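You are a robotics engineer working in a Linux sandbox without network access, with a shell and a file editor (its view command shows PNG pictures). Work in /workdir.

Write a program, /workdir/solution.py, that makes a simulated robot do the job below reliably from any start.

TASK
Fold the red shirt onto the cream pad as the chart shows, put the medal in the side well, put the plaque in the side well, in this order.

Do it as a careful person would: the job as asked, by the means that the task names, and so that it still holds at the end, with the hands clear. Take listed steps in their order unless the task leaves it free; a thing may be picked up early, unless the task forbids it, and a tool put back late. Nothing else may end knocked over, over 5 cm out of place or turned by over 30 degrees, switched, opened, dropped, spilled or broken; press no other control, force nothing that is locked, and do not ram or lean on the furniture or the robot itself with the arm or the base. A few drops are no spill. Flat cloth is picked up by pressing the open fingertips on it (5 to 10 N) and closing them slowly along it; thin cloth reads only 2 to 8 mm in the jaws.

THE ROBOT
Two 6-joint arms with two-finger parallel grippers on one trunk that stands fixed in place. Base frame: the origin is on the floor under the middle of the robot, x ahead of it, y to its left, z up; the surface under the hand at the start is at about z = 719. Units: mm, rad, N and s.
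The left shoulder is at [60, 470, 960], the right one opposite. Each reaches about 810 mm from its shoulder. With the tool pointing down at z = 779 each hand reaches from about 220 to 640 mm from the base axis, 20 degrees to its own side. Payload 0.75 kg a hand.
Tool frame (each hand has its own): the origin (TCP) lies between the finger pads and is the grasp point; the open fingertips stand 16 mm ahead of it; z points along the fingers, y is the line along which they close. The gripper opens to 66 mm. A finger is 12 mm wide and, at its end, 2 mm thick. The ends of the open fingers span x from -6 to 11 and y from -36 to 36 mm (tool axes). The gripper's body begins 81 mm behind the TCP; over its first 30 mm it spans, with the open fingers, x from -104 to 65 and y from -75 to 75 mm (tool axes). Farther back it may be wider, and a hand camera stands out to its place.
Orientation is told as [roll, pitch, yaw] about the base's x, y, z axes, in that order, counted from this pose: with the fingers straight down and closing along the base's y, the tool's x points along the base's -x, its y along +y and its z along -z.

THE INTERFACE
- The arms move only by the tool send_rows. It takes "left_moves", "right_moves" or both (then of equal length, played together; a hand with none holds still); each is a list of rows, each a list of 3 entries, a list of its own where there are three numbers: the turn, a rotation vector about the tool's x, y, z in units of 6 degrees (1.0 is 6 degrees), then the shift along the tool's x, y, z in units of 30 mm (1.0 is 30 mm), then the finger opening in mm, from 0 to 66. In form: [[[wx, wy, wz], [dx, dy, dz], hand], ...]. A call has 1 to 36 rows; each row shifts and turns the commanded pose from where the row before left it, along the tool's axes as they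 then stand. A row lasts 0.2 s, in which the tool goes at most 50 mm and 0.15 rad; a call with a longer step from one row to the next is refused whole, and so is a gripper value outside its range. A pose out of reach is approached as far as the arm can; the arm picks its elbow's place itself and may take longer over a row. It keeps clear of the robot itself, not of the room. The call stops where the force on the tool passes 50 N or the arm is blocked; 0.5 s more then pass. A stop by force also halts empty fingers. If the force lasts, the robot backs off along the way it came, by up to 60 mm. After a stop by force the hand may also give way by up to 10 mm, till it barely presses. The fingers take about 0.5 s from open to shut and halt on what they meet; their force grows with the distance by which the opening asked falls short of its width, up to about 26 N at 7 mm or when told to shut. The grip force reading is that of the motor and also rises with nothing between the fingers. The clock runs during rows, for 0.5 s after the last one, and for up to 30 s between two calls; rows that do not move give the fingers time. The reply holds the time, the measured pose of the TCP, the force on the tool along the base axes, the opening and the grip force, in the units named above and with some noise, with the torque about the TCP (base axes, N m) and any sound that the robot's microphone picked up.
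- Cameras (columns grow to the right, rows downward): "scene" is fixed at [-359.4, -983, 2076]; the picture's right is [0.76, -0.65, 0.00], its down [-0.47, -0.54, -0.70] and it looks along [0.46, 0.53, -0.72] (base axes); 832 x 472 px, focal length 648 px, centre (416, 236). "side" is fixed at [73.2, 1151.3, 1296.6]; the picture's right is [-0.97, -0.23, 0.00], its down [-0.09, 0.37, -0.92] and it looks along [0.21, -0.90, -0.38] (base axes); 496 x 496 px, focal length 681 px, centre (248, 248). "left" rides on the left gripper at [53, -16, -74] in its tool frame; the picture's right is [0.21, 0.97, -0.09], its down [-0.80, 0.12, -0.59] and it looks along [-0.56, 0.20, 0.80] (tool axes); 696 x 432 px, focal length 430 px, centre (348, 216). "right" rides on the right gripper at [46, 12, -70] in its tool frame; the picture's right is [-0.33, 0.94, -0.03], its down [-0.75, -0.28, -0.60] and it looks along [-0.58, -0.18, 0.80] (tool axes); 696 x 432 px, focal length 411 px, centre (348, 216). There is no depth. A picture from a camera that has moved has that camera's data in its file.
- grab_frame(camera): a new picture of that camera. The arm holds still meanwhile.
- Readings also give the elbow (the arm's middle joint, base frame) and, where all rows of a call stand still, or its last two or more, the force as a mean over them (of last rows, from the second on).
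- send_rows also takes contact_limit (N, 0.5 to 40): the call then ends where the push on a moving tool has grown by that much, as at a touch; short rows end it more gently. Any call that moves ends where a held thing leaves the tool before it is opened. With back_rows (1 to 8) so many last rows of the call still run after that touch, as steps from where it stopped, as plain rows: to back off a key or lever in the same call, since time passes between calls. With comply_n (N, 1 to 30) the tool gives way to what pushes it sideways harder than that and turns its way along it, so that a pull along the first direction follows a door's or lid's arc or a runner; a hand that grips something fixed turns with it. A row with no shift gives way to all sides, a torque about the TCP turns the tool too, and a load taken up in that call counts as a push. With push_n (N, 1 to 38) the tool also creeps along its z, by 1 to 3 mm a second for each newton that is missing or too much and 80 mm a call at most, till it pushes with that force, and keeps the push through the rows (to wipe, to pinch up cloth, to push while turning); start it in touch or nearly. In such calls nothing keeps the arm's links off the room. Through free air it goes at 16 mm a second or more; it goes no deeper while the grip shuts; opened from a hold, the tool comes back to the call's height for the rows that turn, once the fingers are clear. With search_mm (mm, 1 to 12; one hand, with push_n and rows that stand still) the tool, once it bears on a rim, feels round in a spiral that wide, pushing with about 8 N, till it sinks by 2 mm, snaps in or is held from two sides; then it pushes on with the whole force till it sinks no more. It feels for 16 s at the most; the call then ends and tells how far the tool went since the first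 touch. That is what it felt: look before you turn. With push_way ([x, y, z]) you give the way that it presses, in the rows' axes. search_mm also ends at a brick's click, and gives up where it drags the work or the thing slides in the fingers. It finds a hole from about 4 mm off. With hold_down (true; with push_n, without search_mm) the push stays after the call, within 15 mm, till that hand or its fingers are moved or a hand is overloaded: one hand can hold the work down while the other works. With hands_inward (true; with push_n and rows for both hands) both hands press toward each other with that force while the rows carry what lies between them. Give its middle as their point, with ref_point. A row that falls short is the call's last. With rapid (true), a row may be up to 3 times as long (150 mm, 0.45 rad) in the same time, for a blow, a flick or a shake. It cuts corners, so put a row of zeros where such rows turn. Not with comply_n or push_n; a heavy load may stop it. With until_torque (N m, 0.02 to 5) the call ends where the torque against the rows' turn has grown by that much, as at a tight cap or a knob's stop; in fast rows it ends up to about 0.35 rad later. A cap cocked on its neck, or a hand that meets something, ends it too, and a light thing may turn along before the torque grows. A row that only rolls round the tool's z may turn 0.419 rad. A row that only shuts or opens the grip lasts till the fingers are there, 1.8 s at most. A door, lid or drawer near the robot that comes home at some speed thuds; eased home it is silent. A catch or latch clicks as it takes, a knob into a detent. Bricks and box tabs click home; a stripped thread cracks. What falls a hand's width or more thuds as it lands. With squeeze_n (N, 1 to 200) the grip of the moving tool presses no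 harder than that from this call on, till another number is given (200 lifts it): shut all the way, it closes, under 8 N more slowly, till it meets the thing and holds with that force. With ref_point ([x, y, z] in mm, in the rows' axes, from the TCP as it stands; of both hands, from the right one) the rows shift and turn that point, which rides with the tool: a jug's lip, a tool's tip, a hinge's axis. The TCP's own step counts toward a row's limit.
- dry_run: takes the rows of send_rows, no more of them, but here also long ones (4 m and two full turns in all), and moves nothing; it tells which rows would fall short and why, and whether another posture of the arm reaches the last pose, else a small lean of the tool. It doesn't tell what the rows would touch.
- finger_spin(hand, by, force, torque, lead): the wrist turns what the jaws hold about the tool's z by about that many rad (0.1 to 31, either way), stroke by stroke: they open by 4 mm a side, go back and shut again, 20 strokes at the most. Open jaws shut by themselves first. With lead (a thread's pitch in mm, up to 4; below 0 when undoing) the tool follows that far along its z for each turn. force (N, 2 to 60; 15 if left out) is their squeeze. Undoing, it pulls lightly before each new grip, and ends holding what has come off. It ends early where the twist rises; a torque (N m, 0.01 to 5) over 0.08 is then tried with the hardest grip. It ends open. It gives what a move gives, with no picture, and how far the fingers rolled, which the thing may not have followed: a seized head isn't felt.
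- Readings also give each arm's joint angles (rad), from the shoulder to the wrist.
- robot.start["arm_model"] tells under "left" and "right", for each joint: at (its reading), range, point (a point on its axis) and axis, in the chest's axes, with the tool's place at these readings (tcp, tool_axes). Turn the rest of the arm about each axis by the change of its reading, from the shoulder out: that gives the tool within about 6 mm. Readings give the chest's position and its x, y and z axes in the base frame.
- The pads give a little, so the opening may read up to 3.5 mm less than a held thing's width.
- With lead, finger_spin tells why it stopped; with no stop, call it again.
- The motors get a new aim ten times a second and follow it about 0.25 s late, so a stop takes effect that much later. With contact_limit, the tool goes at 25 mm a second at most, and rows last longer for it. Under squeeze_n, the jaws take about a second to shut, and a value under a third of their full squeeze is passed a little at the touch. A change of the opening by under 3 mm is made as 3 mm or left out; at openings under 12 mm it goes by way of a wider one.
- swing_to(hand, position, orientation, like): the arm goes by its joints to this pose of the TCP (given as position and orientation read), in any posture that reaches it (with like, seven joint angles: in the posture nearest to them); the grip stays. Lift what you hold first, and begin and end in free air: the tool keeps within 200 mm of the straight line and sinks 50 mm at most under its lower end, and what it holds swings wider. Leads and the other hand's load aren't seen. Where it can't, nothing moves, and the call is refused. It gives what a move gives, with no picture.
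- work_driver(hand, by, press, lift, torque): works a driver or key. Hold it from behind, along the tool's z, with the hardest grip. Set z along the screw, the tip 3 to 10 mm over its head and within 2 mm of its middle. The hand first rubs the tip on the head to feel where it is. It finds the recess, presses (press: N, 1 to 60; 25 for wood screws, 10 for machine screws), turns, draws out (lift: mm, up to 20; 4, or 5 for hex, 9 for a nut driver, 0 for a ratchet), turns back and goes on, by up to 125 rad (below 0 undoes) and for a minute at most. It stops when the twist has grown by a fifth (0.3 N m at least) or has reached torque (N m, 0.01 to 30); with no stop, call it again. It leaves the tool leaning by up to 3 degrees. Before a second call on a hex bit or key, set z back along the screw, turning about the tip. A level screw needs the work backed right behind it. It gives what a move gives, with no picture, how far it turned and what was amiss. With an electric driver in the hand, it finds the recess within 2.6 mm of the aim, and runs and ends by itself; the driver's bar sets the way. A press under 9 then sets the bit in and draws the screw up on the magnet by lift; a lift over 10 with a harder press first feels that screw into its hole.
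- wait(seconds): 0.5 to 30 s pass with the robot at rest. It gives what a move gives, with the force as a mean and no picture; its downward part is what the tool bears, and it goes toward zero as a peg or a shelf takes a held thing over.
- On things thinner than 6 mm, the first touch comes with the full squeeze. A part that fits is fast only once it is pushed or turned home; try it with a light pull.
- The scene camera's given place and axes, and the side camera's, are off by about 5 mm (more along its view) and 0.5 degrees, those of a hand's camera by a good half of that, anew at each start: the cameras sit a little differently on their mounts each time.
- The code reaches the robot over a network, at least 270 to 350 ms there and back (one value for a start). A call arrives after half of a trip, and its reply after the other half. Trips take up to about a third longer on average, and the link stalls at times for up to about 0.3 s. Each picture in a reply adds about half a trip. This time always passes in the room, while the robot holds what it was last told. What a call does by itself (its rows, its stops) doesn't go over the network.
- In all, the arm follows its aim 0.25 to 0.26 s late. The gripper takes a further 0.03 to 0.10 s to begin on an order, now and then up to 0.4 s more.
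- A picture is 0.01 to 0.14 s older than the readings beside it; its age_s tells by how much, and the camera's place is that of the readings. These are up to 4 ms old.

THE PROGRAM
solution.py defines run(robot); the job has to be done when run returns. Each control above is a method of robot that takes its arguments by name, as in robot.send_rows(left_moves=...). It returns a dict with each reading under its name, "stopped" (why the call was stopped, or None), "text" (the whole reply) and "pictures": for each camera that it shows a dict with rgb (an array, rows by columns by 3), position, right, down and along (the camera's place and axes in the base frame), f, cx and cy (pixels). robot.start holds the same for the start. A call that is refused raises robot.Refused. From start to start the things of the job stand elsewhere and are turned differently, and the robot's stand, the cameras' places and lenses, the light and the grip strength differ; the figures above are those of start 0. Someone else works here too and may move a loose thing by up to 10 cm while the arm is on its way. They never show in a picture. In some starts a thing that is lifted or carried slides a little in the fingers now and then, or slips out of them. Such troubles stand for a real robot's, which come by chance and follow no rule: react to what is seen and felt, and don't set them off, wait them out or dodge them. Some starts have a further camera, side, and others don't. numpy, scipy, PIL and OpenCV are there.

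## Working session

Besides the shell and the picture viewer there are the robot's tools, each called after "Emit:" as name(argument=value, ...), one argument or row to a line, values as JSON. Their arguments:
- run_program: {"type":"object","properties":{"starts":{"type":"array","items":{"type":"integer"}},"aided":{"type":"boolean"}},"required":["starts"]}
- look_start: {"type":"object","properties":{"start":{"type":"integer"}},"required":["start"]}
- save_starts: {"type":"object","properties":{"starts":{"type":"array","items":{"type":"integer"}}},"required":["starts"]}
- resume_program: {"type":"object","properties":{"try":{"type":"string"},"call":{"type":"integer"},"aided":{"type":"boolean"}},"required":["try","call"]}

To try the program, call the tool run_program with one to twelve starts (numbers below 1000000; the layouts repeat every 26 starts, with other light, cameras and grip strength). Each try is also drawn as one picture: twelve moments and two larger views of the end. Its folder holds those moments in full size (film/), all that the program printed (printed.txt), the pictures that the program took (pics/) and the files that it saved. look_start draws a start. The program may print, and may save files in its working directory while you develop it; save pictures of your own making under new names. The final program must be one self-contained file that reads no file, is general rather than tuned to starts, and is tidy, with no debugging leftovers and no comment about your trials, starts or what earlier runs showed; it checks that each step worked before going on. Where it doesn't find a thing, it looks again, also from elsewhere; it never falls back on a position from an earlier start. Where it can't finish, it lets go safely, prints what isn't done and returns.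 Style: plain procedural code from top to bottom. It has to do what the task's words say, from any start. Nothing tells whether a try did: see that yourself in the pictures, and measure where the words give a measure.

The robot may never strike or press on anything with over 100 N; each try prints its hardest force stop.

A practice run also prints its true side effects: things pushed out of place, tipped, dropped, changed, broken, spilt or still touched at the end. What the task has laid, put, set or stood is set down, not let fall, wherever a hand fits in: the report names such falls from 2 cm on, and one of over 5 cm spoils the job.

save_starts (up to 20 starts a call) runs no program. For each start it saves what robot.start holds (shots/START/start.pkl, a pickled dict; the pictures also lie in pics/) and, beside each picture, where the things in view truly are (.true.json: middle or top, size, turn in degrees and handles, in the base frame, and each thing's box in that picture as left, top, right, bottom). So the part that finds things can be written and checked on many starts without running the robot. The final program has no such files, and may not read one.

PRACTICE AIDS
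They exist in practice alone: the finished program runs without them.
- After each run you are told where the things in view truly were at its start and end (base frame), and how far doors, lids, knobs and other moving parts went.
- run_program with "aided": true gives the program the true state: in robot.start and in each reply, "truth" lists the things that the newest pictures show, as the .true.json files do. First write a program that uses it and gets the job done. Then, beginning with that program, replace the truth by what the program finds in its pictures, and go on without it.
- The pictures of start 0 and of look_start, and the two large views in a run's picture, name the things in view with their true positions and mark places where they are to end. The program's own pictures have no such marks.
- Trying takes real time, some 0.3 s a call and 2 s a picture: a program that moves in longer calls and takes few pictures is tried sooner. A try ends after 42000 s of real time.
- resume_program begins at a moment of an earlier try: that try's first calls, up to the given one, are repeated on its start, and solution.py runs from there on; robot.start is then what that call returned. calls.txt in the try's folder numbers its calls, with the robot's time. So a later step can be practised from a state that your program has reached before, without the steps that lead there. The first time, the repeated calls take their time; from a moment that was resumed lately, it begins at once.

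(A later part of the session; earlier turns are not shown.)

```bash
cd /workdir && cat src/b_cam.py src/c_cal.py src/d_see.py
```

```text
# ---------------------------------------------------------------- cameras

def camera_axes(picture):
    return np.array([picture['right'], picture['down'], picture['along']], float).T


def begin(robot):
    STATE.update(robot=robot, readings=robot.start)
    WORLD.clear()
    WORLD['z'] = 719.0
    for hand in HANDS:
        picture = robot.start['pictures'].get(hand) or robot.grab_frame(camera=hand)['pictures'][hand]
        point, R = read_pose(hand)
        ARM[hand] = dict(error=np.zeros(12), mount=(R.T @ (picture['position'] - point), R.T @ camera_axes(picture)))
        synchronise(hand, 66.0)


def photograph(hand):
    """A picture from a hand's camera, with the joint angles as they were read."""
    shot = dict(STATE['robot'].grab_frame(camera=hand)['pictures'][hand], hand=hand)
    offset, axes = ARM[hand]['mount']
    R = Rotation.from_matrix(camera_axes(shot) @ axes.T).as_matrix()
    shot['q'] = inverse(hand, (shot['position'] - R @ offset, R))[0]
    return shot


def viewpoint(hand, xy, distance, wide=None):
    """Pose that shows a place between the fingers, from as straight above as the arm allows.

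    wide is the direction along which the picture's long side should lie.
    """
    offset, axes = ARM[hand]['mount']
    ray, way, roll = unit(axes @ [0, -0.12, 1]), bearing(hand, xy), inverse(hand, aim(hand))[0][5]
    for tilt in np.arange(0, 1.2, 0.06):
        sight, options = tool_axes(0, tilt, way)[:, 2], []
        for yaw in np.arange(-3.1, 3.1, 0.15):
            R = tool_axes(way + yaw)
            R = rot(unit(np.cross(R @ ray, sight)) * np.arccos(R @ ray @ sight)) @ R
            pose = over(xy) - sight * distance - R @ offset, R, 66.0
            q, spare = inverse(hand, pose)
            askew = 0 if wide is None else abs(wrap(heading(R @ axes[:, 0]) - wide, np.pi))
            if spare > 0.08 and q[4] > 0.25 and askew < 0.2 + tilt:
                options.append((askew + 0.05 * abs(q[5] - roll), pose))
        if options:
            return min(options, key=lambda option: option[0])[1]
    raise Trouble('a place cannot be looked at')


def survey():
    """Pictures of the whole table from both hands, high and low and at many turns of the wrists."""
    shots = []
    for left, right, wide in (((430, 430), (380, -430), QUARTER), ((430, 280), (400, -80), QUARTER),
                              ((420, 60), (420, -280), 0)):
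        swing({'left': viewpoint('left', left, 520, wide), 'right': viewpoint('right', right, 520, wide)})
        shots += [photograph(hand) for hand in HANDS]
    for left, right in (((400, 60, 150, -1.9), (560, -280, 130, 1.9)), ((600, 120, 130, -1.2), (380, -200, 150, 0.9)),
                        ((540, 40, 130, -0.3), (500, -330, 110, -0.4)), ((440, 170, 150, 1.0), (520, -90, 150, -1.4))):
        swing({hand: at(hand, place[:2], *place[2:], 66.0) for hand, place in zip(HANDS, (left, right))})
        shots += [photograph(hand) for hand in HANDS]
    return shots


def camera_of(shot, error=None):
    """Place and axes of the camera that took a shot, corrected by the calibration."""
    hand = shot['hand']
    error = ARM[hand]['error'] if error is None else error
    point, R = pose_at(hand, shot['q'] + error[:6])
    offset, axes = ARM[hand]['mount']
    return point + R @ (offset + error[9:]), R @ rot(error[6:9]) @ axes


def to_pixels(shot, points, camera=None):
    place, axes = camera or camera_of(shot)
    seen = (points - place) @ axes
    return seen[..., :2] / np.maximum(seen[..., 2:], 1e-3) * shot['f'] + [shot['cx'] - 0.5, shot['cy'] - 0.5]


def to_plane(shot, pixels, z, camera=None):
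    place, axes = camera or camera_of(shot)
    rays = np.c_[(pixels - [shot['cx'] - 0.5, shot['cy'] - 0.5]) / shot['f'], np.ones(len(pixels))] @ axes.T
    return place[:2] + rays[:, :2] * (z - place[2]) / np.minimum(rays[:, 2:], -1e-3)


def grid(low, high, step=1.0):
    return np.stack(np.meshgrid(np.arange(low[0], high[0], step), np.arange(low[1], high[1], step), indexing='ij'), -1)


def from_above(shot, image, places, height=0.0):
    """An image of a shot, laid out over a grid of places at a height over the table."""
    points = np.concatenate([places, np.full(places.shape[:-1] + (1,), WORLD['z'] + height)], -1)
    return cv2.remap(image, np.clip(to_pixels(shot, points), -9, 9999).astype(np.float32), None, cv2.INTER_LINEAR)


def colours(shot):
    """Redness, blueness and brightness of every pixel."""
    balanced = (shot['rgb'] / ARM[shot['hand']]['cast']).astype(np.float32)
    red, green, blue = cv2.split(cv2.GaussianBlur(balanced, (0, 0), 0.9) + 4)
    return np.log(red / green), np.log(blue / green), np.maximum(np.maximum(red, green), blue)


def is_cloth(shot):
    redness, blueness, brightness = colours(shot)
    return (redness > 0.42) & (redness + 0.4 * blueness > 0.36) & (brightness > 16)


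def is_wood(shot):
    redness, blueness, brightness = colours(shot)
    return (redness + 0.4 * blueness < 0.3) & (blueness < -0.18) & (redness - blueness > 0.28) & (brightness > 35)


def is_pale(shot):
    redness, blueness, brightness = colours(shot)
    return (abs(redness - blueness - 0.1) < 0.2) & (redness < 0.2) & (brightness > 62)


def disc(size):
    return cv2.getStructuringElement(cv2.MORPH_ELLIPSE, (size, size))


def opened(mask, size):
    return cv2.morphologyEx(mask.astype(np.uint8), cv2.MORPH_OPEN, disc(size)) > 0


def grown(mask, size):
    return cv2.dilate(mask.astype(np.uint8), disc(size)) > 0


def blobs(mask, least=1):
    """The connected parts of a mask, the largest first."""
    _, labels, stats, _ = cv2.connectedComponentsWithStats(mask.astype(np.uint8))
    return [labels == k for k in np.argsort(-stats[:, 4]) if k and stats[k, 4] >= least]


# ---------------------------------------------------------------- calibration

FINGER_CORNERS = np.array([[6.0, -33.5, 0.0], [6.0, 33.5, 0.0]])   # of the open fingers, from the fingertip point
ERROR_SIZES = np.r_[np.radians([0.8, 0.8, 0.8, 3, 3, 3, 0.3, 0.3, 0.3]), 3, 3, 3]   # joints, camera turn, camera place


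def study_fingers(hand, shots):
    """Note what the open fingers hide and the colour cast on their grey; return their corners in the picture."""
    pictures = [cv2.GaussianBlur(shot['rgb'], (0, 0), 0.9) for shot in shots]
    brightest = np.max(pictures, axis=(0, 3))
    fingers = opened(brightest < 0.5 * (np.percentile(brightest, 12) + np.percentile(brightest, 50)), 3)
    grey = np.mean(pictures, axis=0)[~grown(~fingers, 11)].mean(axis=0)
    ARM[hand].update(cast=grey / grey[1], clear=~grown(fingers, 7))
    pixels = np.argwhere(fingers)[:, ::-1]
    expected = to_pixels(shots[0], FINGER_CORNERS, ARM[hand]['mount'])
    corners = []
    for corner, other in (expected, expected[::-1]):
        near = pixels[np.linalg.norm(pixels - corner, axis=1) < 60]
        if not len(near):
            raise Trouble(f'the {hand} fingers are not seen')
        corners.append(near[np.argmax(near @ ([0, -1] + 0.5 * unit(other - corner)))])
    return np.array(corners, float)


def wood_features(shot, places, allowed):
    """Pixels, places and descriptors of marks in the wood of the table."""
    scale = np.clip(shot['f'] / (shot['position'][2] - WORLD['z']), 1, 2)
    grey = from_above(shot, cv2.GaussianBlur(cv2.cvtColor(shot['rgb'], cv2.COLOR_RGB2GRAY), (0, 0), 0.7 * scale), places)
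    wood = ~opened(~is_wood(shot), 5) & ARM[shot['hand']]['clear']
    wood = sum(blobs(from_above(shot, wood.astype(np.uint8), places) & allowed, 6000), np.zeros_like(grey))
    room = cv2.distanceTransform(wood, cv2.DIST_L2, 3)
    sift = cv2.SIFT_create(contrastThreshold=0.005)
    marks = {mark.pt: mark for mark in sift.detect(grey, wood) if room[int(mark.pt[1]), int(mark.pt[0])] > 2.5 * mark.size}
    marks = sorted(marks.values(), key=lambda mark: -mark.response)[:900]
    if len(marks) < 10:
        return None
    for mark in marks:
        mark.angle = 0
    marks, descriptors = sift.compute(grey, marks)
    spots = np.array([mark.pt[::-1] for mark in marks]) + places[0, 0]
    return to_pixels(shot, np.c_[spots, np.full(len(spots), WORLD['z'])]), spots, descriptors


def match_features(first, second):
    """Pixels of the same marks in two shots."""
    (pixels_a, spots_a, a), (pixels_b, spots_b, b) = first, second
    unlike = (a ** 2).sum(1)[:, None] + (b ** 2).sum(1) - 2 * a @ b.T
    unlike[np.linalg.norm(spots_a[:, None] - spots_b, axis=2) > 110] = 1e9
    partner, least = unlike.argmin(1), np.partition(unlike, 1, axis=1)
    sure = (least[:, 0] < 0.7 * least[:, 1]) & (least[:, 0] < 270 ** 2) & (unlike.argmin(0)[partner] == np.arange(len(a)))
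    if sure.sum() < 9:
        return None
    agree = cv2.findHomography(spots_a[sure], spots_b[partner[sure]], cv2.RANSAC, 1.5)[1].ravel() > 0
    return (pixels_a[sure][agree][:50], pixels_b[partner[sure]][agree][:50]) if agree.sum() >= 9 else None


def calibrate(shots, corners):
    """Fit joint offsets, camera mounts and table height so that all shots agree on the marks in the wood."""
    places = grid((120, -680), (880, 480))
    beside_box = into(WORLD['pad'], places)[..., 1] < -225
    features = [wood_features(shot, places, beside_box) for shot in shots]
    matches = {(i, j): match_features(features[i], features[j])
               for i, j in itertools.combinations(range(len(shots)), 2) if features[i] and features[j]}
    matches = {pair: pixels for pair, pixels in matches.items() if pixels}
    if len(matches) < 15:
        raise Trouble('too few marks were found on the table')

    def errors(values):
        return dict(zip(HANDS, values[:24].reshape(2, 12) * ERROR_SIZES))

    def misfit(values, softness):
        error, z = errors(values), WORLD['z'] + 8 * values[24]
        cameras = [camera_of(shot, error[shot['hand']]) for shot in shots]
        gaps = np.concatenate([to_plane(shots[i], a, z, cameras[i]) - to_plane(shots[j], b, z, cameras[j])
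                               for (i, j), (a, b) in matches.items()]).ravel()
        parts = [0.7 * gaps / (1 + (gaps / softness) ** 2) ** 0.35, values]
        for hand, shot in zip(HANDS, shots):
            offset, axes = ARM[hand]['mount']
            mount = offset + error[hand][9:], rot(error[hand][6:9]) @ axes
            parts.append((to_pixels(shot, FINGER_CORNERS, mount) - corners[hand]).ravel() / 1.5)
        return np.concatenate(parts)

    values = np.zeros(25)
    for softness in (10.0, 1.0):
        values = least_squares(misfit, values, args=(softness,), max_nfev=25, xtol=1e-4).x
    for hand, error in errors(values).items():
        read = inverse(hand, aim(hand))[0] - ARM[hand]['error'][:6]
        ARM[hand].update(error=error, aim=(*pose_at(hand, read + error[:6]), aim(hand)[2]))
    WORLD['z'] += 8 * values[24]
    values[24] = 0; return matches, misfit(values, 1.0)  #DEV


# ---------------------------------------------------------------- finding things

def rectangle(x0, x1, y0, y1):
    return np.array([[x0, y0], [x1, y0], [x1, y1], [x0, y1]], float)


PAD = rectangle(-119.5, 119.5, -106, 106)   # the box, in the frame of its pad
BOX = rectangle(-130, 130, -202, 117)
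WELL_Y, WELL_FLOOR, PAD_TOP, RIM = -153.0, 6.0, 18.0, 32.0


def votes(shots, test, places, height=0.0):
    """For each place, how many shots show it passing the test and how many show it failing."""
    yes, no = np.zeros((2,) + places.shape[:2], np.float32)
    for shot in shots:
        passed, clear = test(shot), ARM[shot['hand']]['clear']
        yes += from_above(shot, (passed & clear).astype(np.float32), places, height)
        no += from_above(shot, (~passed & clear).astype(np.float32), places, height)
    return yes, no


def evidence(shots, test, places, height=0.0):
    yes, no = votes(shots, test, places, height)
    return (yes - no) / np.maximum(yes + no, 1)


def best_frame(places, parts, angles):
    """The frame in which polygons cover the most of their maps, and the area covered; parts are (map, polygon)."""
    step = places[1, 0, 0] - places[0, 0, 0]
    half = int(max(np.linalg.norm(polygon, axis=1).max() for _, polygon in parts) / step) + 2
    around = grid((-half, -half), (half + 1, half + 1)) * step
    best = None, -np.inf
    for angle in angles:
        score = sum(cv2.filter2D(image.astype(np.float32), -1, np.clip(depth(turned(polygon, angle), around) / step + 0.5, 0, 1),
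                                 borderType=cv2.BORDER_CONSTANT) for image, polygon in parts) * step ** 2
        if score.max() > best[1]:
            best = np.r_[places.reshape(-1, 2)[score.argmax()], angle], score.max()
    return best


def depth(polygon, points):
    """How far points lie inside a convex polygon whose corners run anticlockwise."""
    sides = np.roll(polygon, -1, axis=0) - polygon
    inward = turned(sides, QUARTER) / np.linalg.norm(sides, axis=1)[:, None]
    return (np.asarray(points)[..., :2] @ inward.T - (polygon * inward).sum(1)).min(-1)


def find_pad(shots):
    """The frame of the cream pad in its black box."""
    places, angles = grid((150, 0), (850, 900), 5), np.arange(-0.7, 0.7, 0.04)
    for _ in range(2):
        pale = evidence(shots, is_pale, places, PAD_TOP)
        black = evidence(shots, lambda shot: ~(is_pale(shot) | is_wood(shot) | is_cloth(shot)), places, PAD_TOP)
        weight = 1.0 if len(angles) > 20 else 0.0
        frame, area = best_frame(places, [(pale - weight * black, PAD), (weight * black, BOX)], angles)
        places, angles = grid(frame[:2] - 190, frame[:2] + 190), frame[2] + np.arange(-0.04, 0.041, 0.008)
    if area < 0.6 * cv2.contourArea(PAD.astype(np.float32)):
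        raise Trouble('the pad is not seen')
    return frame


def find_table(shots):
    """The frame of the table's near right corner."""
    places = grid((0, -850), (900, 700), 3)
    yes, no = votes(shots, lambda shot: is_wood(shot) | is_cloth(shot), places)
    top = np.where(depth(BOX, into(WORLD['pad'], places)) > -12, 0, np.clip(yes - 1.5 * no, -1, 1))
    frame, area = best_frame(places, [(top, rectangle(-150, 150, -500, 500))], np.arange(-0.5, 0.5, 0.0125))
    if area < 100000:
        raise Trouble('the table is not seen')
    return np.r_[out_of(frame, [-150, -500]), frame[2]]
```

```bash
cd /workdir && cat dev/hooks.py dev/load.py tmp/t.py tmp/main.py dev/fake.py
```

```text
# ======== development hooks
import pickle, time, traceback, sys
np.set_printoptions(precision=1, suppress=True, linewidth=220)
OUT = open('out.txt', 'w'); DEV = dict(n=0, t0=time.time(), shots=[], truth={})
def say(*a): print(*a, file=OUT, flush=True)
def stage(): return '/'.join(f.name for f in traceback.extract_stack() if f.name in globals() and f.name not in ('run', 'run0', 'stage', 'follow', 'photograph', 'photograph0'))
class Spy:
    def __init__(s, robot): s.r = robot; s.start = robot.start; s.Refused = robot.Refused; s.note(robot.start)
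    def note(s, r):
        for t in r.get('truth', []): DEV['truth'][t['name']] = t
    def send_rows(s, **kw):
        try: r = s.r.send_rows(**kw)
        except s.Refused as e: say('REFUSED', e); raise
        DEV['n'] += 1; s.note(r); return r
    def grab_frame(s, **kw):
        r = s.r.grab_frame(**kw); DEV['n'] += 1; s.note(r); return r
def extra(r): return {k: v for k, v in r.items() if k not in ('truth', 'text', 'pictures', 't', 'stopped', 'arm_model') and not k.startswith(('left_', 'right_', 'chest')) and 'allow' not in k}
def shirt_truth():
    t = DEV['truth'].get('red shirt')
    return '' if not t else 'S ' + str(np.array(t['own_corners'] + [t['neck']]).astype(int).tolist()).replace(' ', '') + ' top %d' % t['top_z']
follow0 = follow
def follow(paths, **kw):
    try: follow0(paths, **kw)
    finally:
        r = STATE['readings']
        say('#%d t%.0f r%d' % (DEV['n'], r['t'], time.time() - DEV['t0']), stage(), *['| %s %s e%s F%s w%.1f' % (h[0], (true_pose(h)[0] - WORLD['z'] * UP).round().astype(int), true_pose(h)[0] - aim(h)[0], np.round(r[h + '_force']).astype(int), width(h)) for h in paths], str(extra(r) or '')[:200])
photograph0 = photograph
def photograph(hand):
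    shot = photograph0(hand)
    DEV['shots'].append(dict(shot, rgb=cv2.imencode('.png', shot['rgb'])[1], stage=stage(), n=DEV['n'], truth=dict(DEV['truth']), world=dict(WORLD), arm={h: {k: v for k, v in ARM[h].items() if k != 'clear'} for h in HANDS}))
    say('#%d shot %d' % (DEV['n'], len(DEV['shots']) - 1), hand, stage(), shirt_truth() if 'survey' not in stage() else '')
    return shot
run0 = run
def run(robot):
    try: run0(Spy(robot))
    except Exception: say(traceback.format_exc()); print('crashed')
    finally: pickle.dump(dict(shots=DEV['shots'], arm=ARM, world=WORLD, truth=DEV['truth']), open('log.pkl', 'wb'))
import glob, pickle, sys, time, json
for f in sorted(glob.glob('/workdir/src/*.py')): exec(compile(open(f).read(), f, 'exec'))
np.set_printoptions(precision=1, suppress=True, linewidth=200)
def load(run):
    L = pickle.load(open(run + '/log.pkl', 'rb'))
    for s in L['shots']: s['rgb'] = cv2.imdecode(s['rgb'], 1)
    ARM.clear(); ARM.update(L['arm']); WORLD.clear(); WORLD.update(L['world']); L['start'] = int(run.split('start')[-1])
    return L
def runs(pat): return sorted(sum([glob.glob(f'/workdir/runs/{p}' + ('' if 'start' in p else '_*')) for p in pat.split(',')], []), key=lambda r: (r.split('_start')[0], int(r.split('start')[-1])))
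def label(im, t): cv2.putText(im, str(t), (4, 16), 0, 0.55, (0, 255, 255), 2, cv2.LINE_AA); return im
def montage(ims, c, name='/workdir/tmp/m.png'):
    ims = list(ims)
    while len(ims) % c: ims.append(0 * ims[0])
    cv2.imwrite(name, np.vstack([np.hstack(ims[i:i + c]) for i in range(0, len(ims), c)])[:, :, ::-1])
exec(open('/workdir/dev/load.py').read())
ims=[]
for r in runs('039')[int(sys.argv[1])::2]:
    L=load(r); S=L['shots']; T=L['truth']; t0=time.time()
    c={h:study_fingers(h,[s for s in S if s['hand']==h]) for h in HANDS}
    WORLD['pad']=find_pad(S[:6:2]); t1=time.time()
    M,res=calibrate(S,c); t2=time.time()
    WORLD['pad']=find_pad(S[:6:2]); WORLD['table']=find_table(S[:6])
    n=np.zeros(len(S),int)
    for (i,j),v in M.items(): n[i]+=1; n[j]+=1
    print(L['start'],'t %.0f %.0f %.0f'%(t1-t0,t2-t1,time.time()-t2),n,'res %.2f'%np.median(abs(res[:-33])/.7),'dz %.1f'%(WORLD['z']-T['shadow box']['foot_top_z'][0]),'pad',WORLD['pad'][:2]-T['pad']['centre'][:2],'%.1f'%(np.degrees(WORLD['pad'][2])-90-T['shadow box']['yaw']),'table',WORLD['table']*[1,1,57.3],'f %.1f'%abs(res[-8:]).max())
    print('   ',*[ARM[h]['error']*([57.3]*9+[1]*3) for h in HANDS])
    pickle.dump((ARM,WORLD),open(r+'/cal.pkl','wb'))
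def run(robot):
    begin(robot); survey()
# kinematic stand-in for the robot, to catch errors and unreachable poses offline
import pickle, numpy as np
from scipy.spatial.transform import Rotation
class Fake:
    class Refused(Exception): pass
    def __init__(s, n, G):
        s.G=G; s.start=pickle.load(open(f'/workdir/shots/{n}/start.pkl','rb')); s.r=dict(s.start); s.r['stopped']=None
    def send_rows(s, **kw):
        r=dict(s.r); n=0
        for h in('left','right'):
            rows=kw.get(h+'_moves')
            if not rows: continue
            R=Rotation.from_euler('xyz',r[h+'_orientation']).as_matrix()@np.diag([-1,1,-1.]); p=np.array(r[h+'_position'],float); n=len(rows)
            for w,d,g in rows:
                if np.linalg.norm(w)*6/57.3>.45 or np.linalg.norm(d)>5: print('TOO LONG',h,np.linalg.norm(w)*6/57.3,np.linalg.norm(d)*30,s.G['stage']())
                p=p+R@np.array(d)*30; R=R@Rotation.from_rotvec(np.array(w)*np.radians(6)).as_matrix()
            r[h+'_position']=p; r[h+'_orientation']=Rotation.from_matrix(R@np.diag([-1,1,-1.])).as_euler('xyz'); r[h+'_gripper_width']=max(g,2.5)
        r['t']+=n*.2+.8; s.r=r; return r
    def grab_frame(s,camera): return dict(pictures={camera:s.start['pictures'][camera]})
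```

```bash
cd /workdir && cat dev/lib2.py
```

```text
import pickle, time
import numpy as np, cv2
from scipy.spatial.transform import Rotation
np.set_printoptions(precision=1, suppress=True, linewidth=200)
HANDS = ('left', 'right')
SIDE = {'left': -1.0, 'right': 1.0}
DOWN = np.diag([-1.0, 1.0, -1.0])
UP = np.array([0.0, 0.0, 1.0])
TIP = np.array([2.5, 0.0, 16.0])
FRICTION = np.radians([0.21, 0.72, 0.5, 0.15, 0.12, 0.4])
SAG = np.radians([0, 0.15, 0.125, 0.65, 0.6, 0])
S = {}
class Abort(Exception): pass
ARM = {}
LOG = []
OUT = open('out.txt', 'w')
def say(*a): print(*a, file=OUT, flush=True)
def rot(v): return cv2.Rodrigues(np.array(v, float))[0]
def rvec(R): return Rotation.from_matrix(R).as_rotvec()
def unit(v): return np.asarray(v, float) / max(np.linalg.norm(v), 1e-9)
def shoulder(h): return np.array([60.0, -470.0 * SIDE[h], 960.0])
def fk(h, q):
    R = rot([0, 0, q[0]]); o = shoulder(h)
    axes = [UP, R[:, 1], R[:, 1]]
    elbow = o + R @ rot([0, q[1], 0]) @ [60, 0, 300]
    R = R @ rot([0, q[1] + q[2], 0]); wrist = elbow + 300 * R[:, 2]
    axes.append(R[:, 2]); R = R @ rot([0, 0, q[3]])
    axes.append(R[:, 1]); R = R @ rot([0, q[4], 0]) @ rot([0, 0, q[5]])
    axes.append(R[:, 2])
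    return wrist + 200 * R[:, 2], R, np.array(axes), np.array([o, o, elbow, wrist, wrist, wrist])
def ik(h, p, R):
    w = p - 200 * R[:, 2] - shoulder(h)
    a = np.arctan2(w[1], w[0]); r = np.hypot(w[0], w[1]); d = np.linalg.norm(w)
    up = np.arctan2(r, w[2]) - np.arccos(min((3600 + d * d) / (611.88 * d), 1))
    fore = np.arctan2(r - 305.94 * np.sin(up), w[2] - 305.94 * np.cos(up))
    M = (rot([0, 0, a]) @ rot([0, fore, 0])).T @ R
    k = 1.0 if M[0, 2] >= 0 else -1.0
    q = np.array([a, up - 0.1974, fore - up + 0.1974, np.arctan2(k * M[1, 2], k * M[0, 2]), k * np.arccos(np.clip(M[2, 2], -1, 1)), np.arctan2(k * M[2, 1], -k * M[2, 0])])
    return q, min(1.2217 - q[1], (603 - d) / 150, 3.1 - q[2], 2.199 - q[4], q[4] + 1.8, 1.3 - abs(q[3]), 3.05 - abs(q[5]))
def sag(h, q):
    p, R, axes, at = fk(h, q)
    links = [((at[1] + at[2]) / 2, 0.8), ((at[2] + at[3]) / 2, 0.75), (at[3] + 80 * R[:, 2], 1.0)]
    return SAG * [sum(m * np.cross(c - at[k], -9.81e-3 * UP) @ axes[k] for c, m in links[int(np.clip(k - 1, 0, 2)):]) for k in range(6)]
def reading(h, r=None):
    r = r or S['last']
    return np.array(r[h + '_position'], float), Rotation.from_euler('xyz', r[h + '_orientation']).as_matrix() @ DOWN
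def tip(h):
    p, R = reading(h); return p + R @ TIP
def init(robot):
    S.update(robot=robot, last=robot.start, t0=time.time())
    for h in HANDS:
        p, R = reading(h)
        w = robot.start[h + '_gripper_width']
        q = ik(h, p, R)[0]
        ARM[h] = dict(cmd=fk(h, q - sag(h, q))[:2], aim=(p + R @ TIP, R), play=np.zeros(6), grip=0.0 if w < 20 else min(w, 66.), lost=False)
def note(r, tag=''):
    if 'left_position' in r: S['last'] = r
    LOG.append((tag, dict(r), {h: dict(ARM[h]) for h in HANDS}))
    return r
def dump(): pickle.dump(LOG, open('log.pkl', 'wb'))
def extra(r):
    return {k: v for k, v in r.items() if k not in ('truth', 'text', 'pictures', 't', 'stopped') and not k.startswith(('left_', 'right_', 'chest')) and 'allow' not in k}
def show(hs, tag=''):
    r = S['last']
    for h in ([hs] if isinstance(hs, str) else hs):
        p, R = reading(h); a = ARM[h]['aim']
        say(tag, '#%d' % len(LOG), 't', r['t'], 'real %d' % (time.time() - S['t0']), h[0], tip(h), 'err', tip(h) - a[0], np.degrees(rvec(R @ a[1].T)), 'F', r[h + '_force'], 'w', r[h + '_gripper_width'], r[h + '_grip_force'], str(extra(r) or '')[:150])
def rows_for(h, path):
    arm = ARM[h]; rows = []
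    before = ik(h, arm['aim'][0] - arm['aim'][1] @ TIP, arm['aim'][1])[0]
    for p, R, grip in path:
        q, margin = ik(h, p - R @ TIP, R)
        if margin < 0: say('UNREACHABLE', h, p, margin)
        arm['play'] = np.clip(arm['play'] + (q - before) / 0.004, -1, 1); before = q
        cp, cR = fk(h, q - sag(h, q) + FRICTION * arm['play'])[:2]
        p0, R0 = arm['cmd']
        rows.append([(rvec(R0.T @ cR) / np.radians(6)).tolist(), (R0.T @ (cp - p0) / 30).tolist(), float(grip)])
        arm.update(cmd=(cp, cR), aim=(p, R), grip=grip)
    return rows
def follow(paths, **kw):
    rows = {h: rows_for(h, path) for h, path in paths.items()}
    n = len(next(iter(rows.values())))
    if any(np.linalg.norm(r[1]) * 30 > 49.5 or np.linalg.norm(r[0]) * 6 > 8.5 for v in rows.values() for r in v): kw['rapid'] = True
    for i in range(0, n, 36):
        r = note(S['robot'].send_rows(**{h + '_moves': v[i:i + 36] for h, v in rows.items()}, **kw), 'move')
        if r['stopped'] or any('out of reach' in k for k in r): show(HANDS,'ABORT'); say(extra(r)); dump(); raise Abort()
    for h in paths:
        arm = ARM[h]
        if r['stopped'] or 'push_n' in kw:
            if r['stopped']:
                d = tip(h) - arm['aim'][0]; d[:2] *= 'contact_limit' not in kw
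                arm.update(cmd=(arm['cmd'][0] + d, arm['cmd'][1]), aim=(arm['aim'][0] + d, arm['aim'][1]))
            arm['lost'] = True
    return r
def trim(h):
    arm = ARM[h]; arm['cmd'] = (arm['cmd'][0] + tip(h) - arm['aim'][0], arm['cmd'][1])
def line(a, b, n):
    w = rvec(a[1].T @ b[1])
    return [(a[0] + (np.array(b[0], float) - a[0]) * t, a[1] @ rot(w * t), b[2]) for t in np.arange(1, n + 1) / n]
def move(*stations, step=35., **kw):
    at = {h: ARM[h]['aim'] for h in stations[0]}; paths = {h: [] for h in at}
    for goals in stations:
        n = int(np.ceil(max(max(np.linalg.norm(g[0] - at[h][0]) / step, np.linalg.norm(rvec(at[h][1].T @ g[1])) / max(0.12, step / 290), 1e-3) for h, g in goals.items())))
        for h, g in goals.items():
            paths[h] += line(at[h], g, n); at[h] = paths[h][-1]
    return follow(paths, **kw)
def still(hs, grips, **kw):
    return follow({h: [(*ARM[h]['aim'], g) for g in grips] for h in ([hs] if isinstance(hs, str) else hs)}, **kw)
def grab(*cs):
    for c in cs: r = note(S['robot'].grab_frame(camera=c), 'grab')
    return r
def ori(yaw=0., tilt=0., toward=0.):
    return rot(np.array([np.sin(toward), -np.cos(toward), 0]) * tilt) @ rot([0, 0, yaw]) @ DOWN
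def bearing(h, p): d = np.array(p)[:2] - shoulder(h)[:2]; return np.arctan2(d[1], d[0])
def truth(r, name):
    for t in r.get('truth', []):
        if t['name'] == name: return t
def shirt(tag=''):
    t = truth(LOG[-1][1], 'red shirt')
    if t: say(tag, 'shirt', np.array(t['own_corners'] + [t['neck']]).astype(int).tolist(), 'open', t['lies_open'], 'top', t['top_z'])
    return t

def lean(h, p, yaw, least=0., need=0.06):
    b = bearing(h, p)
    for t in np.arange(least, 1.9, 0.03):
        R = ori(yaw, t, b)
        if ik(h, np.array(p, float) - R @ TIP, R)[1] > need: return R
    say('NO LEAN', h, p); return ori(yaw, 0.8, b)
def at(h, p, yaw, g, least=0.): return (np.array(p, float), lean(h, p, yaw, least), g)
def mount(h):
    if h + 'cam' not in S:
        pic = S['robot'].start['pictures'].get(h) if len(LOG) == 0 else None
        pic = pic or grab(h)['pictures'][h]
        p, R = reading(h)
        if h == 'left': S['f'] = pic['f']
        S[h + 'cam'] = R.T @ (np.array(pic['position']) - p), R.T @ np.array([pic['right'], pic['down'], pic['along']]).T
    return S[h + 'cam']
def pinch(hs, opening, n=6, f=7, seq=None):
    still(hs, [opening] * n + (seq or [opening / 2, 0]), push_n=f)
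    for h in hs:
        d = np.array([0, 0, tip(h)[2] - 3 - ARM[h]['aim'][0][2]]); a = ARM[h]
        a.update(cmd=(a['cmd'][0] + d, a['cmd'][1]), aim=(a['aim'][0] + d, a['aim'][1]))
    show(hs, 'pinch')
PARK = {'left': (np.array([270, 620, 1080.]), ori(0.6), 66), 'right': (np.array([270, -560, 1150.]), ori(-0.4), 66)}
def view(h, target, height=420., axis=None):
    """pose that puts the target between the fingers in the picture, as straight down as the arm allows"""
    cp, cR = mount(h); ray = unit(cR @ [0, -0.1, 1]); target = np.array(target, float); b = bearing(h, target); best = None
    now = ik(h, ARM[h]['aim'][0] - ARM[h]['aim'][1] @ TIP, ARM[h]['aim'][1])[0]
    for t in np.arange(0, 1, 0.06):
        for yaw in np.arange(-3.1, 3.1, 0.15):
            d = ori(0, t, b)[:, 2]; R = ori(b + yaw); v = R @ ray
            R = rot(unit(np.cross(v, d)) * np.arccos(v @ d)) @ R
            p = target - d * height - R @ cp
            q, m = ik(h, p, R)
            cost = t + 0.02 * abs(q[5] - now[5]) + (0 if axis is None else 0.5 * abs((R @ cR[:, 0]) @ axis))
            if m > 0.08 and q[4] > 0.25 and (best is None or cost < best[0]): best = cost, p + R @ TIP, R
    return best[1], best[2], 66
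def joints(h, pose): return ik(h, pose[0] - pose[1] @ TIP, pose[1])[0]
def swing(goals, lift=0.):
    """free move by the joints"""
    paths = {h: line(ARM[h]['aim'], rel(h, lift * UP), int(np.ceil(lift / 45))) if lift else [] for h in goals}
    at = {h: paths[h][-1] if lift else ARM[h]['aim'] for h in goals}
    qs = {h: (joints(h, at[h]), joints(h, g)) for h, g in goals.items()}
    n = int(np.ceil(max(np.max(np.abs(b - a) / [.12, .12, .12, .2, .2, .3]) for a, b in qs.values()) + 1e-3))
    for h, (a, b) in qs.items():
        for t in np.arange(1, n + 1) / n:
            p, R = fk(h, a + (b - a) * t)[:2]; paths[h].append((p + R @ TIP, R, goals[h][2]))
    return follow(paths)
def flat(h, p, yaw, g, slack=0.8, least=0.15):
    """pose with both fingertips level, closing as near to the wish as the arm allows"""
    p = np.array(p, float); b = bearing(h, p); best = None
    for d in np.arange(-slack, slack + .01, 0.1):
        s = 1.0 if np.cos(yaw + d - b) > 0 else -1.0
        for t in np.arange(least, 0.95, 0.04):
            R = ori(yaw + d, s * t, yaw + d)
            if ik(h, p - R @ TIP, R)[1] > 0.06:
                if best is None or t + 0.3 * abs(d) < best[0]: best = t + 0.3 * abs(d), R
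                break
    if best is None: say('NO FLAT', h, p); return at(h, p, b, g)
    return p, best[1], g
def yaw_of(h):
    R = ARM[h]['aim'][1]; z = R[:, 2]; k = np.cross(z, -UP)
    M = rot(unit(k) * np.arccos(np.clip(-z[2], -1, 1))) @ R @ DOWN
    return np.arctan2(M[1, 0], M[0, 0])
def above(pose, dz, g=None): return (pose[0] + dz * UP, pose[1], pose[2] if g is None else g)
def variant():
    return {376.5: 0, 411.3: 1, 435.7: 2, 379.7: 3, 428.9: 4, 387.5: 5}.get(S['f'], 0)
def rel(h, d, g=None):
    return (ARM[h]['aim'][0] + d, ARM[h]['aim'][1], ARM[h]['grip'] if g is None else g)
def corners(z):
    t=shirt(); P=np.array(t['own_corners']+[t['neck']]); P[:,2]=z; return P
def look(cl,cr,h=560):
    swing({'left':view('left',cl,h),'right':view('right',cr,h)},lift=90); grab('left','right')
def take(goals,n=2):
    swing({h:above(g,110) for h,g in goals.items()})
    move({h:above(g,4) for h,g in goals.items()})
    pinch(list(goals),next(iter(goals.values()))[2],n=n,seq=[0])
def rigid(T,P):
    T=np.array(T,float); P=np.array(P,float)[:,:2]; a=T-T.mean(0); b=P-P.mean(0)
    th=np.arctan2((a[:,0]*b[:,1]-a[:,1]*b[:,0]).sum(),(a*b).sum()); K=rot([0,0,th])
    return np.r_[P.mean(0)-K[:2,:2]@T.mean(0),0],K,th
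def carry(*st,**kw):
    y={h:yaw_of(h) for h in st[0]}
    return move(*[{h:at(h,p,y[h],0,.15) for h,p in s.items()} for s in st],**kw)
def let_go(hs,g=30):
    still(hs,[g,g]); move({h:rel(h,-45*ARM[h]['aim'][1][:,2]+20*UP) for h in hs})
def take(goals,depth=4.5):
    swing({h:above(g,100) for h,g in goals.items()})
    move({h:above(g,25) for h,g in goals.items()},{h:above(g,5) for h,g in goals.items()},{h:above(g,-3+8*abs(g[1][2,0])) for h,g in goals.items()}); show(list(goals),'touch')
    low={h:(np.r_[g[0][:2],tip(h)[2]-depth],g[1]) for h,g in goals.items()}
    follow({h:[(*low[h],g[2]),(*low[h],g[2]),(*low[h],0)] for h,g in goals.items()}); show(list(goals),'pinch')
def let_go(hs,g=34,slide=np.zeros(3)):
    move({h:rel(h,0*UP,g) for h in hs},{h:rel(h,0*UP,g) for h in hs},{h:rel(h,slide+12*UP,g) for h in hs},{h:rel(h,slide+80*UP,g) for h in hs})
REST={'left':(np.array([330,420,1000.]),ori(-.2),50),'right':(np.array([330,-420,1000.]),ori(.2),50)}
def peek(l,r,hl=480,hr=520):
    swing({'left':view('left',l,hl),'right':view('right',r,hr)}); grab('left','right')
BALLS=np.array([[0,0,0,30],[0,0,-50,50],[0,38,-97,40],[0,-38,-97,40],[-65,0,-100,45],[35,0,-95,35],[0,0,-150,50],[0,0,-200,50]],float)
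def balls(h,q):
    p,R,_,at=fk(h,q)
    return np.vstack([np.c_[p+BALLS[:,:3]@R.T,BALLS[:,3]],np.c_[np.linspace(at[2],at[3],6)[:5],[45.]*5]])
def gap(ql,qr):
    a,b=balls('left',ql),balls('right',qr)
    return (np.linalg.norm(a[:,None,:3]-b[None,:,:3],axis=2)-a[:,None,3]-b[None,:,3]).min()
swing0=swing
def swing(goals):
    now={h:joints(h,ARM[h]['aim']) for h in HANDS}
    one=[{h:g} for h,g in goals.items()]
    plans=[[goals],one,one[::-1]]+[[{h:REST[h]}]+o for h in HANDS for o in (one,one[::-1])]+[[REST,goals]]
    best=None
    for plan in plans:
        q=dict(now); gaps=[]
        for leg in plan:
            e={**q,**{h:joints(h,g) for h,g in leg.items()}}
            gaps+=[gap(*[q[h]+(e[h]-q[h])*t for h in HANDS]) for t in np.linspace(0,1,15)]; q=e
        ok=min(gaps)-min(30,gaps[0]-3,gaps[-1]-3 if len(goals)==2 else 30)
        if best is None or ok>best[0]: best=ok,plan,gaps[-1]
        if ok>=0: break
    if best[0]<0 or len(best[1])>1 or best[2]<20: say('swing',best[0],[list(l) for l in best[1]],best[2])
    for leg in best[1]: r=swing0(leg)
    return r
def run(robot):
    try: run_(robot)
    except Abort: print('aborted')
def scoop_ori(toward,tilt,roll): return ori(toward,tilt,toward)@rot([0,0,roll])
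def scoop(goals,slide=12,opening=66,press=4):
    """goals: hand -> (point on the table where the lower fingertip lands, orientation)"""
    def pose(h,s,dz,w):
        p,R=goals[h]; inward=unit(R[:,2]*[1,1,0]); y=R[:,1]*np.sign(R[2,1])
        return (p+inward*s+y*[1,1,0]*(opening/2+2)+UP*(dz+y[2]*(w/2+2)),R,w)
    swing({h:pose(h,0,90,opening) for h in goals})
    move(*[{h:pose(h,0,dz,opening) for h in goals} for dz in (25,5,-3)]); show(list(goals),'touch')
    dz={h:tip(h)[2]-ARM[h]['aim'][0][2]-3-press for h in goals}
    follow({h:[pose(h,slide*t,dz[h],opening) for t in(.5,1)]+[pose(h,slide,dz[h],w) for w in list(np.linspace(opening,0,7)[1:])+[0]] for h in goals}); show(list(goals),'scoop')
def shove(h,c,e,y0,y1):
    g=at(h,c,y0,66)
    swing({h:above(g,110)}); move({h:above(g,30)},{h:above(g,12)},{h:above(g,6)}); show(h,'press')
    move({h:at(h,np.array(e)+6*UP,y1,66)},step=30); show(h,'turned'); move({h:rel(h,90*UP)}); shirt()
def take(goals,depth=6.5):
    swing({h:above(g,100) for h,g in goals.items()})
    move({h:above(g,45) for h,g in goals.items()},{h:above(g,28) for h,g in goals.items()})
    for h in goals: trim(h)
    move({h:above(g,8) for h,g in goals.items()},{h:above(g,-3+8*abs(g[1][2,0])) for h,g in goals.items()}); show(list(goals),'touch')
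    for k in range(4):
        todo={h:rel(h,-5*UP) for h in goals if tip(h)[2]-ARM[h]['aim'][0][2]<2.5}
        if not todo: break
        move(todo); show(list(todo),'touch')
    low={h:(np.r_[g[0][:2],tip(h)[2]-depth],g[1]) for h,g in goals.items()}
    follow({h:[(*low[h],g[2]),(*low[h],g[2]),(*low[h],0)] for h,g in goals.items()}); show(list(goals),'pinch')
    if min(S['last'][h+'_gripper_width'] for h in goals)<.5: raise Abort()
```

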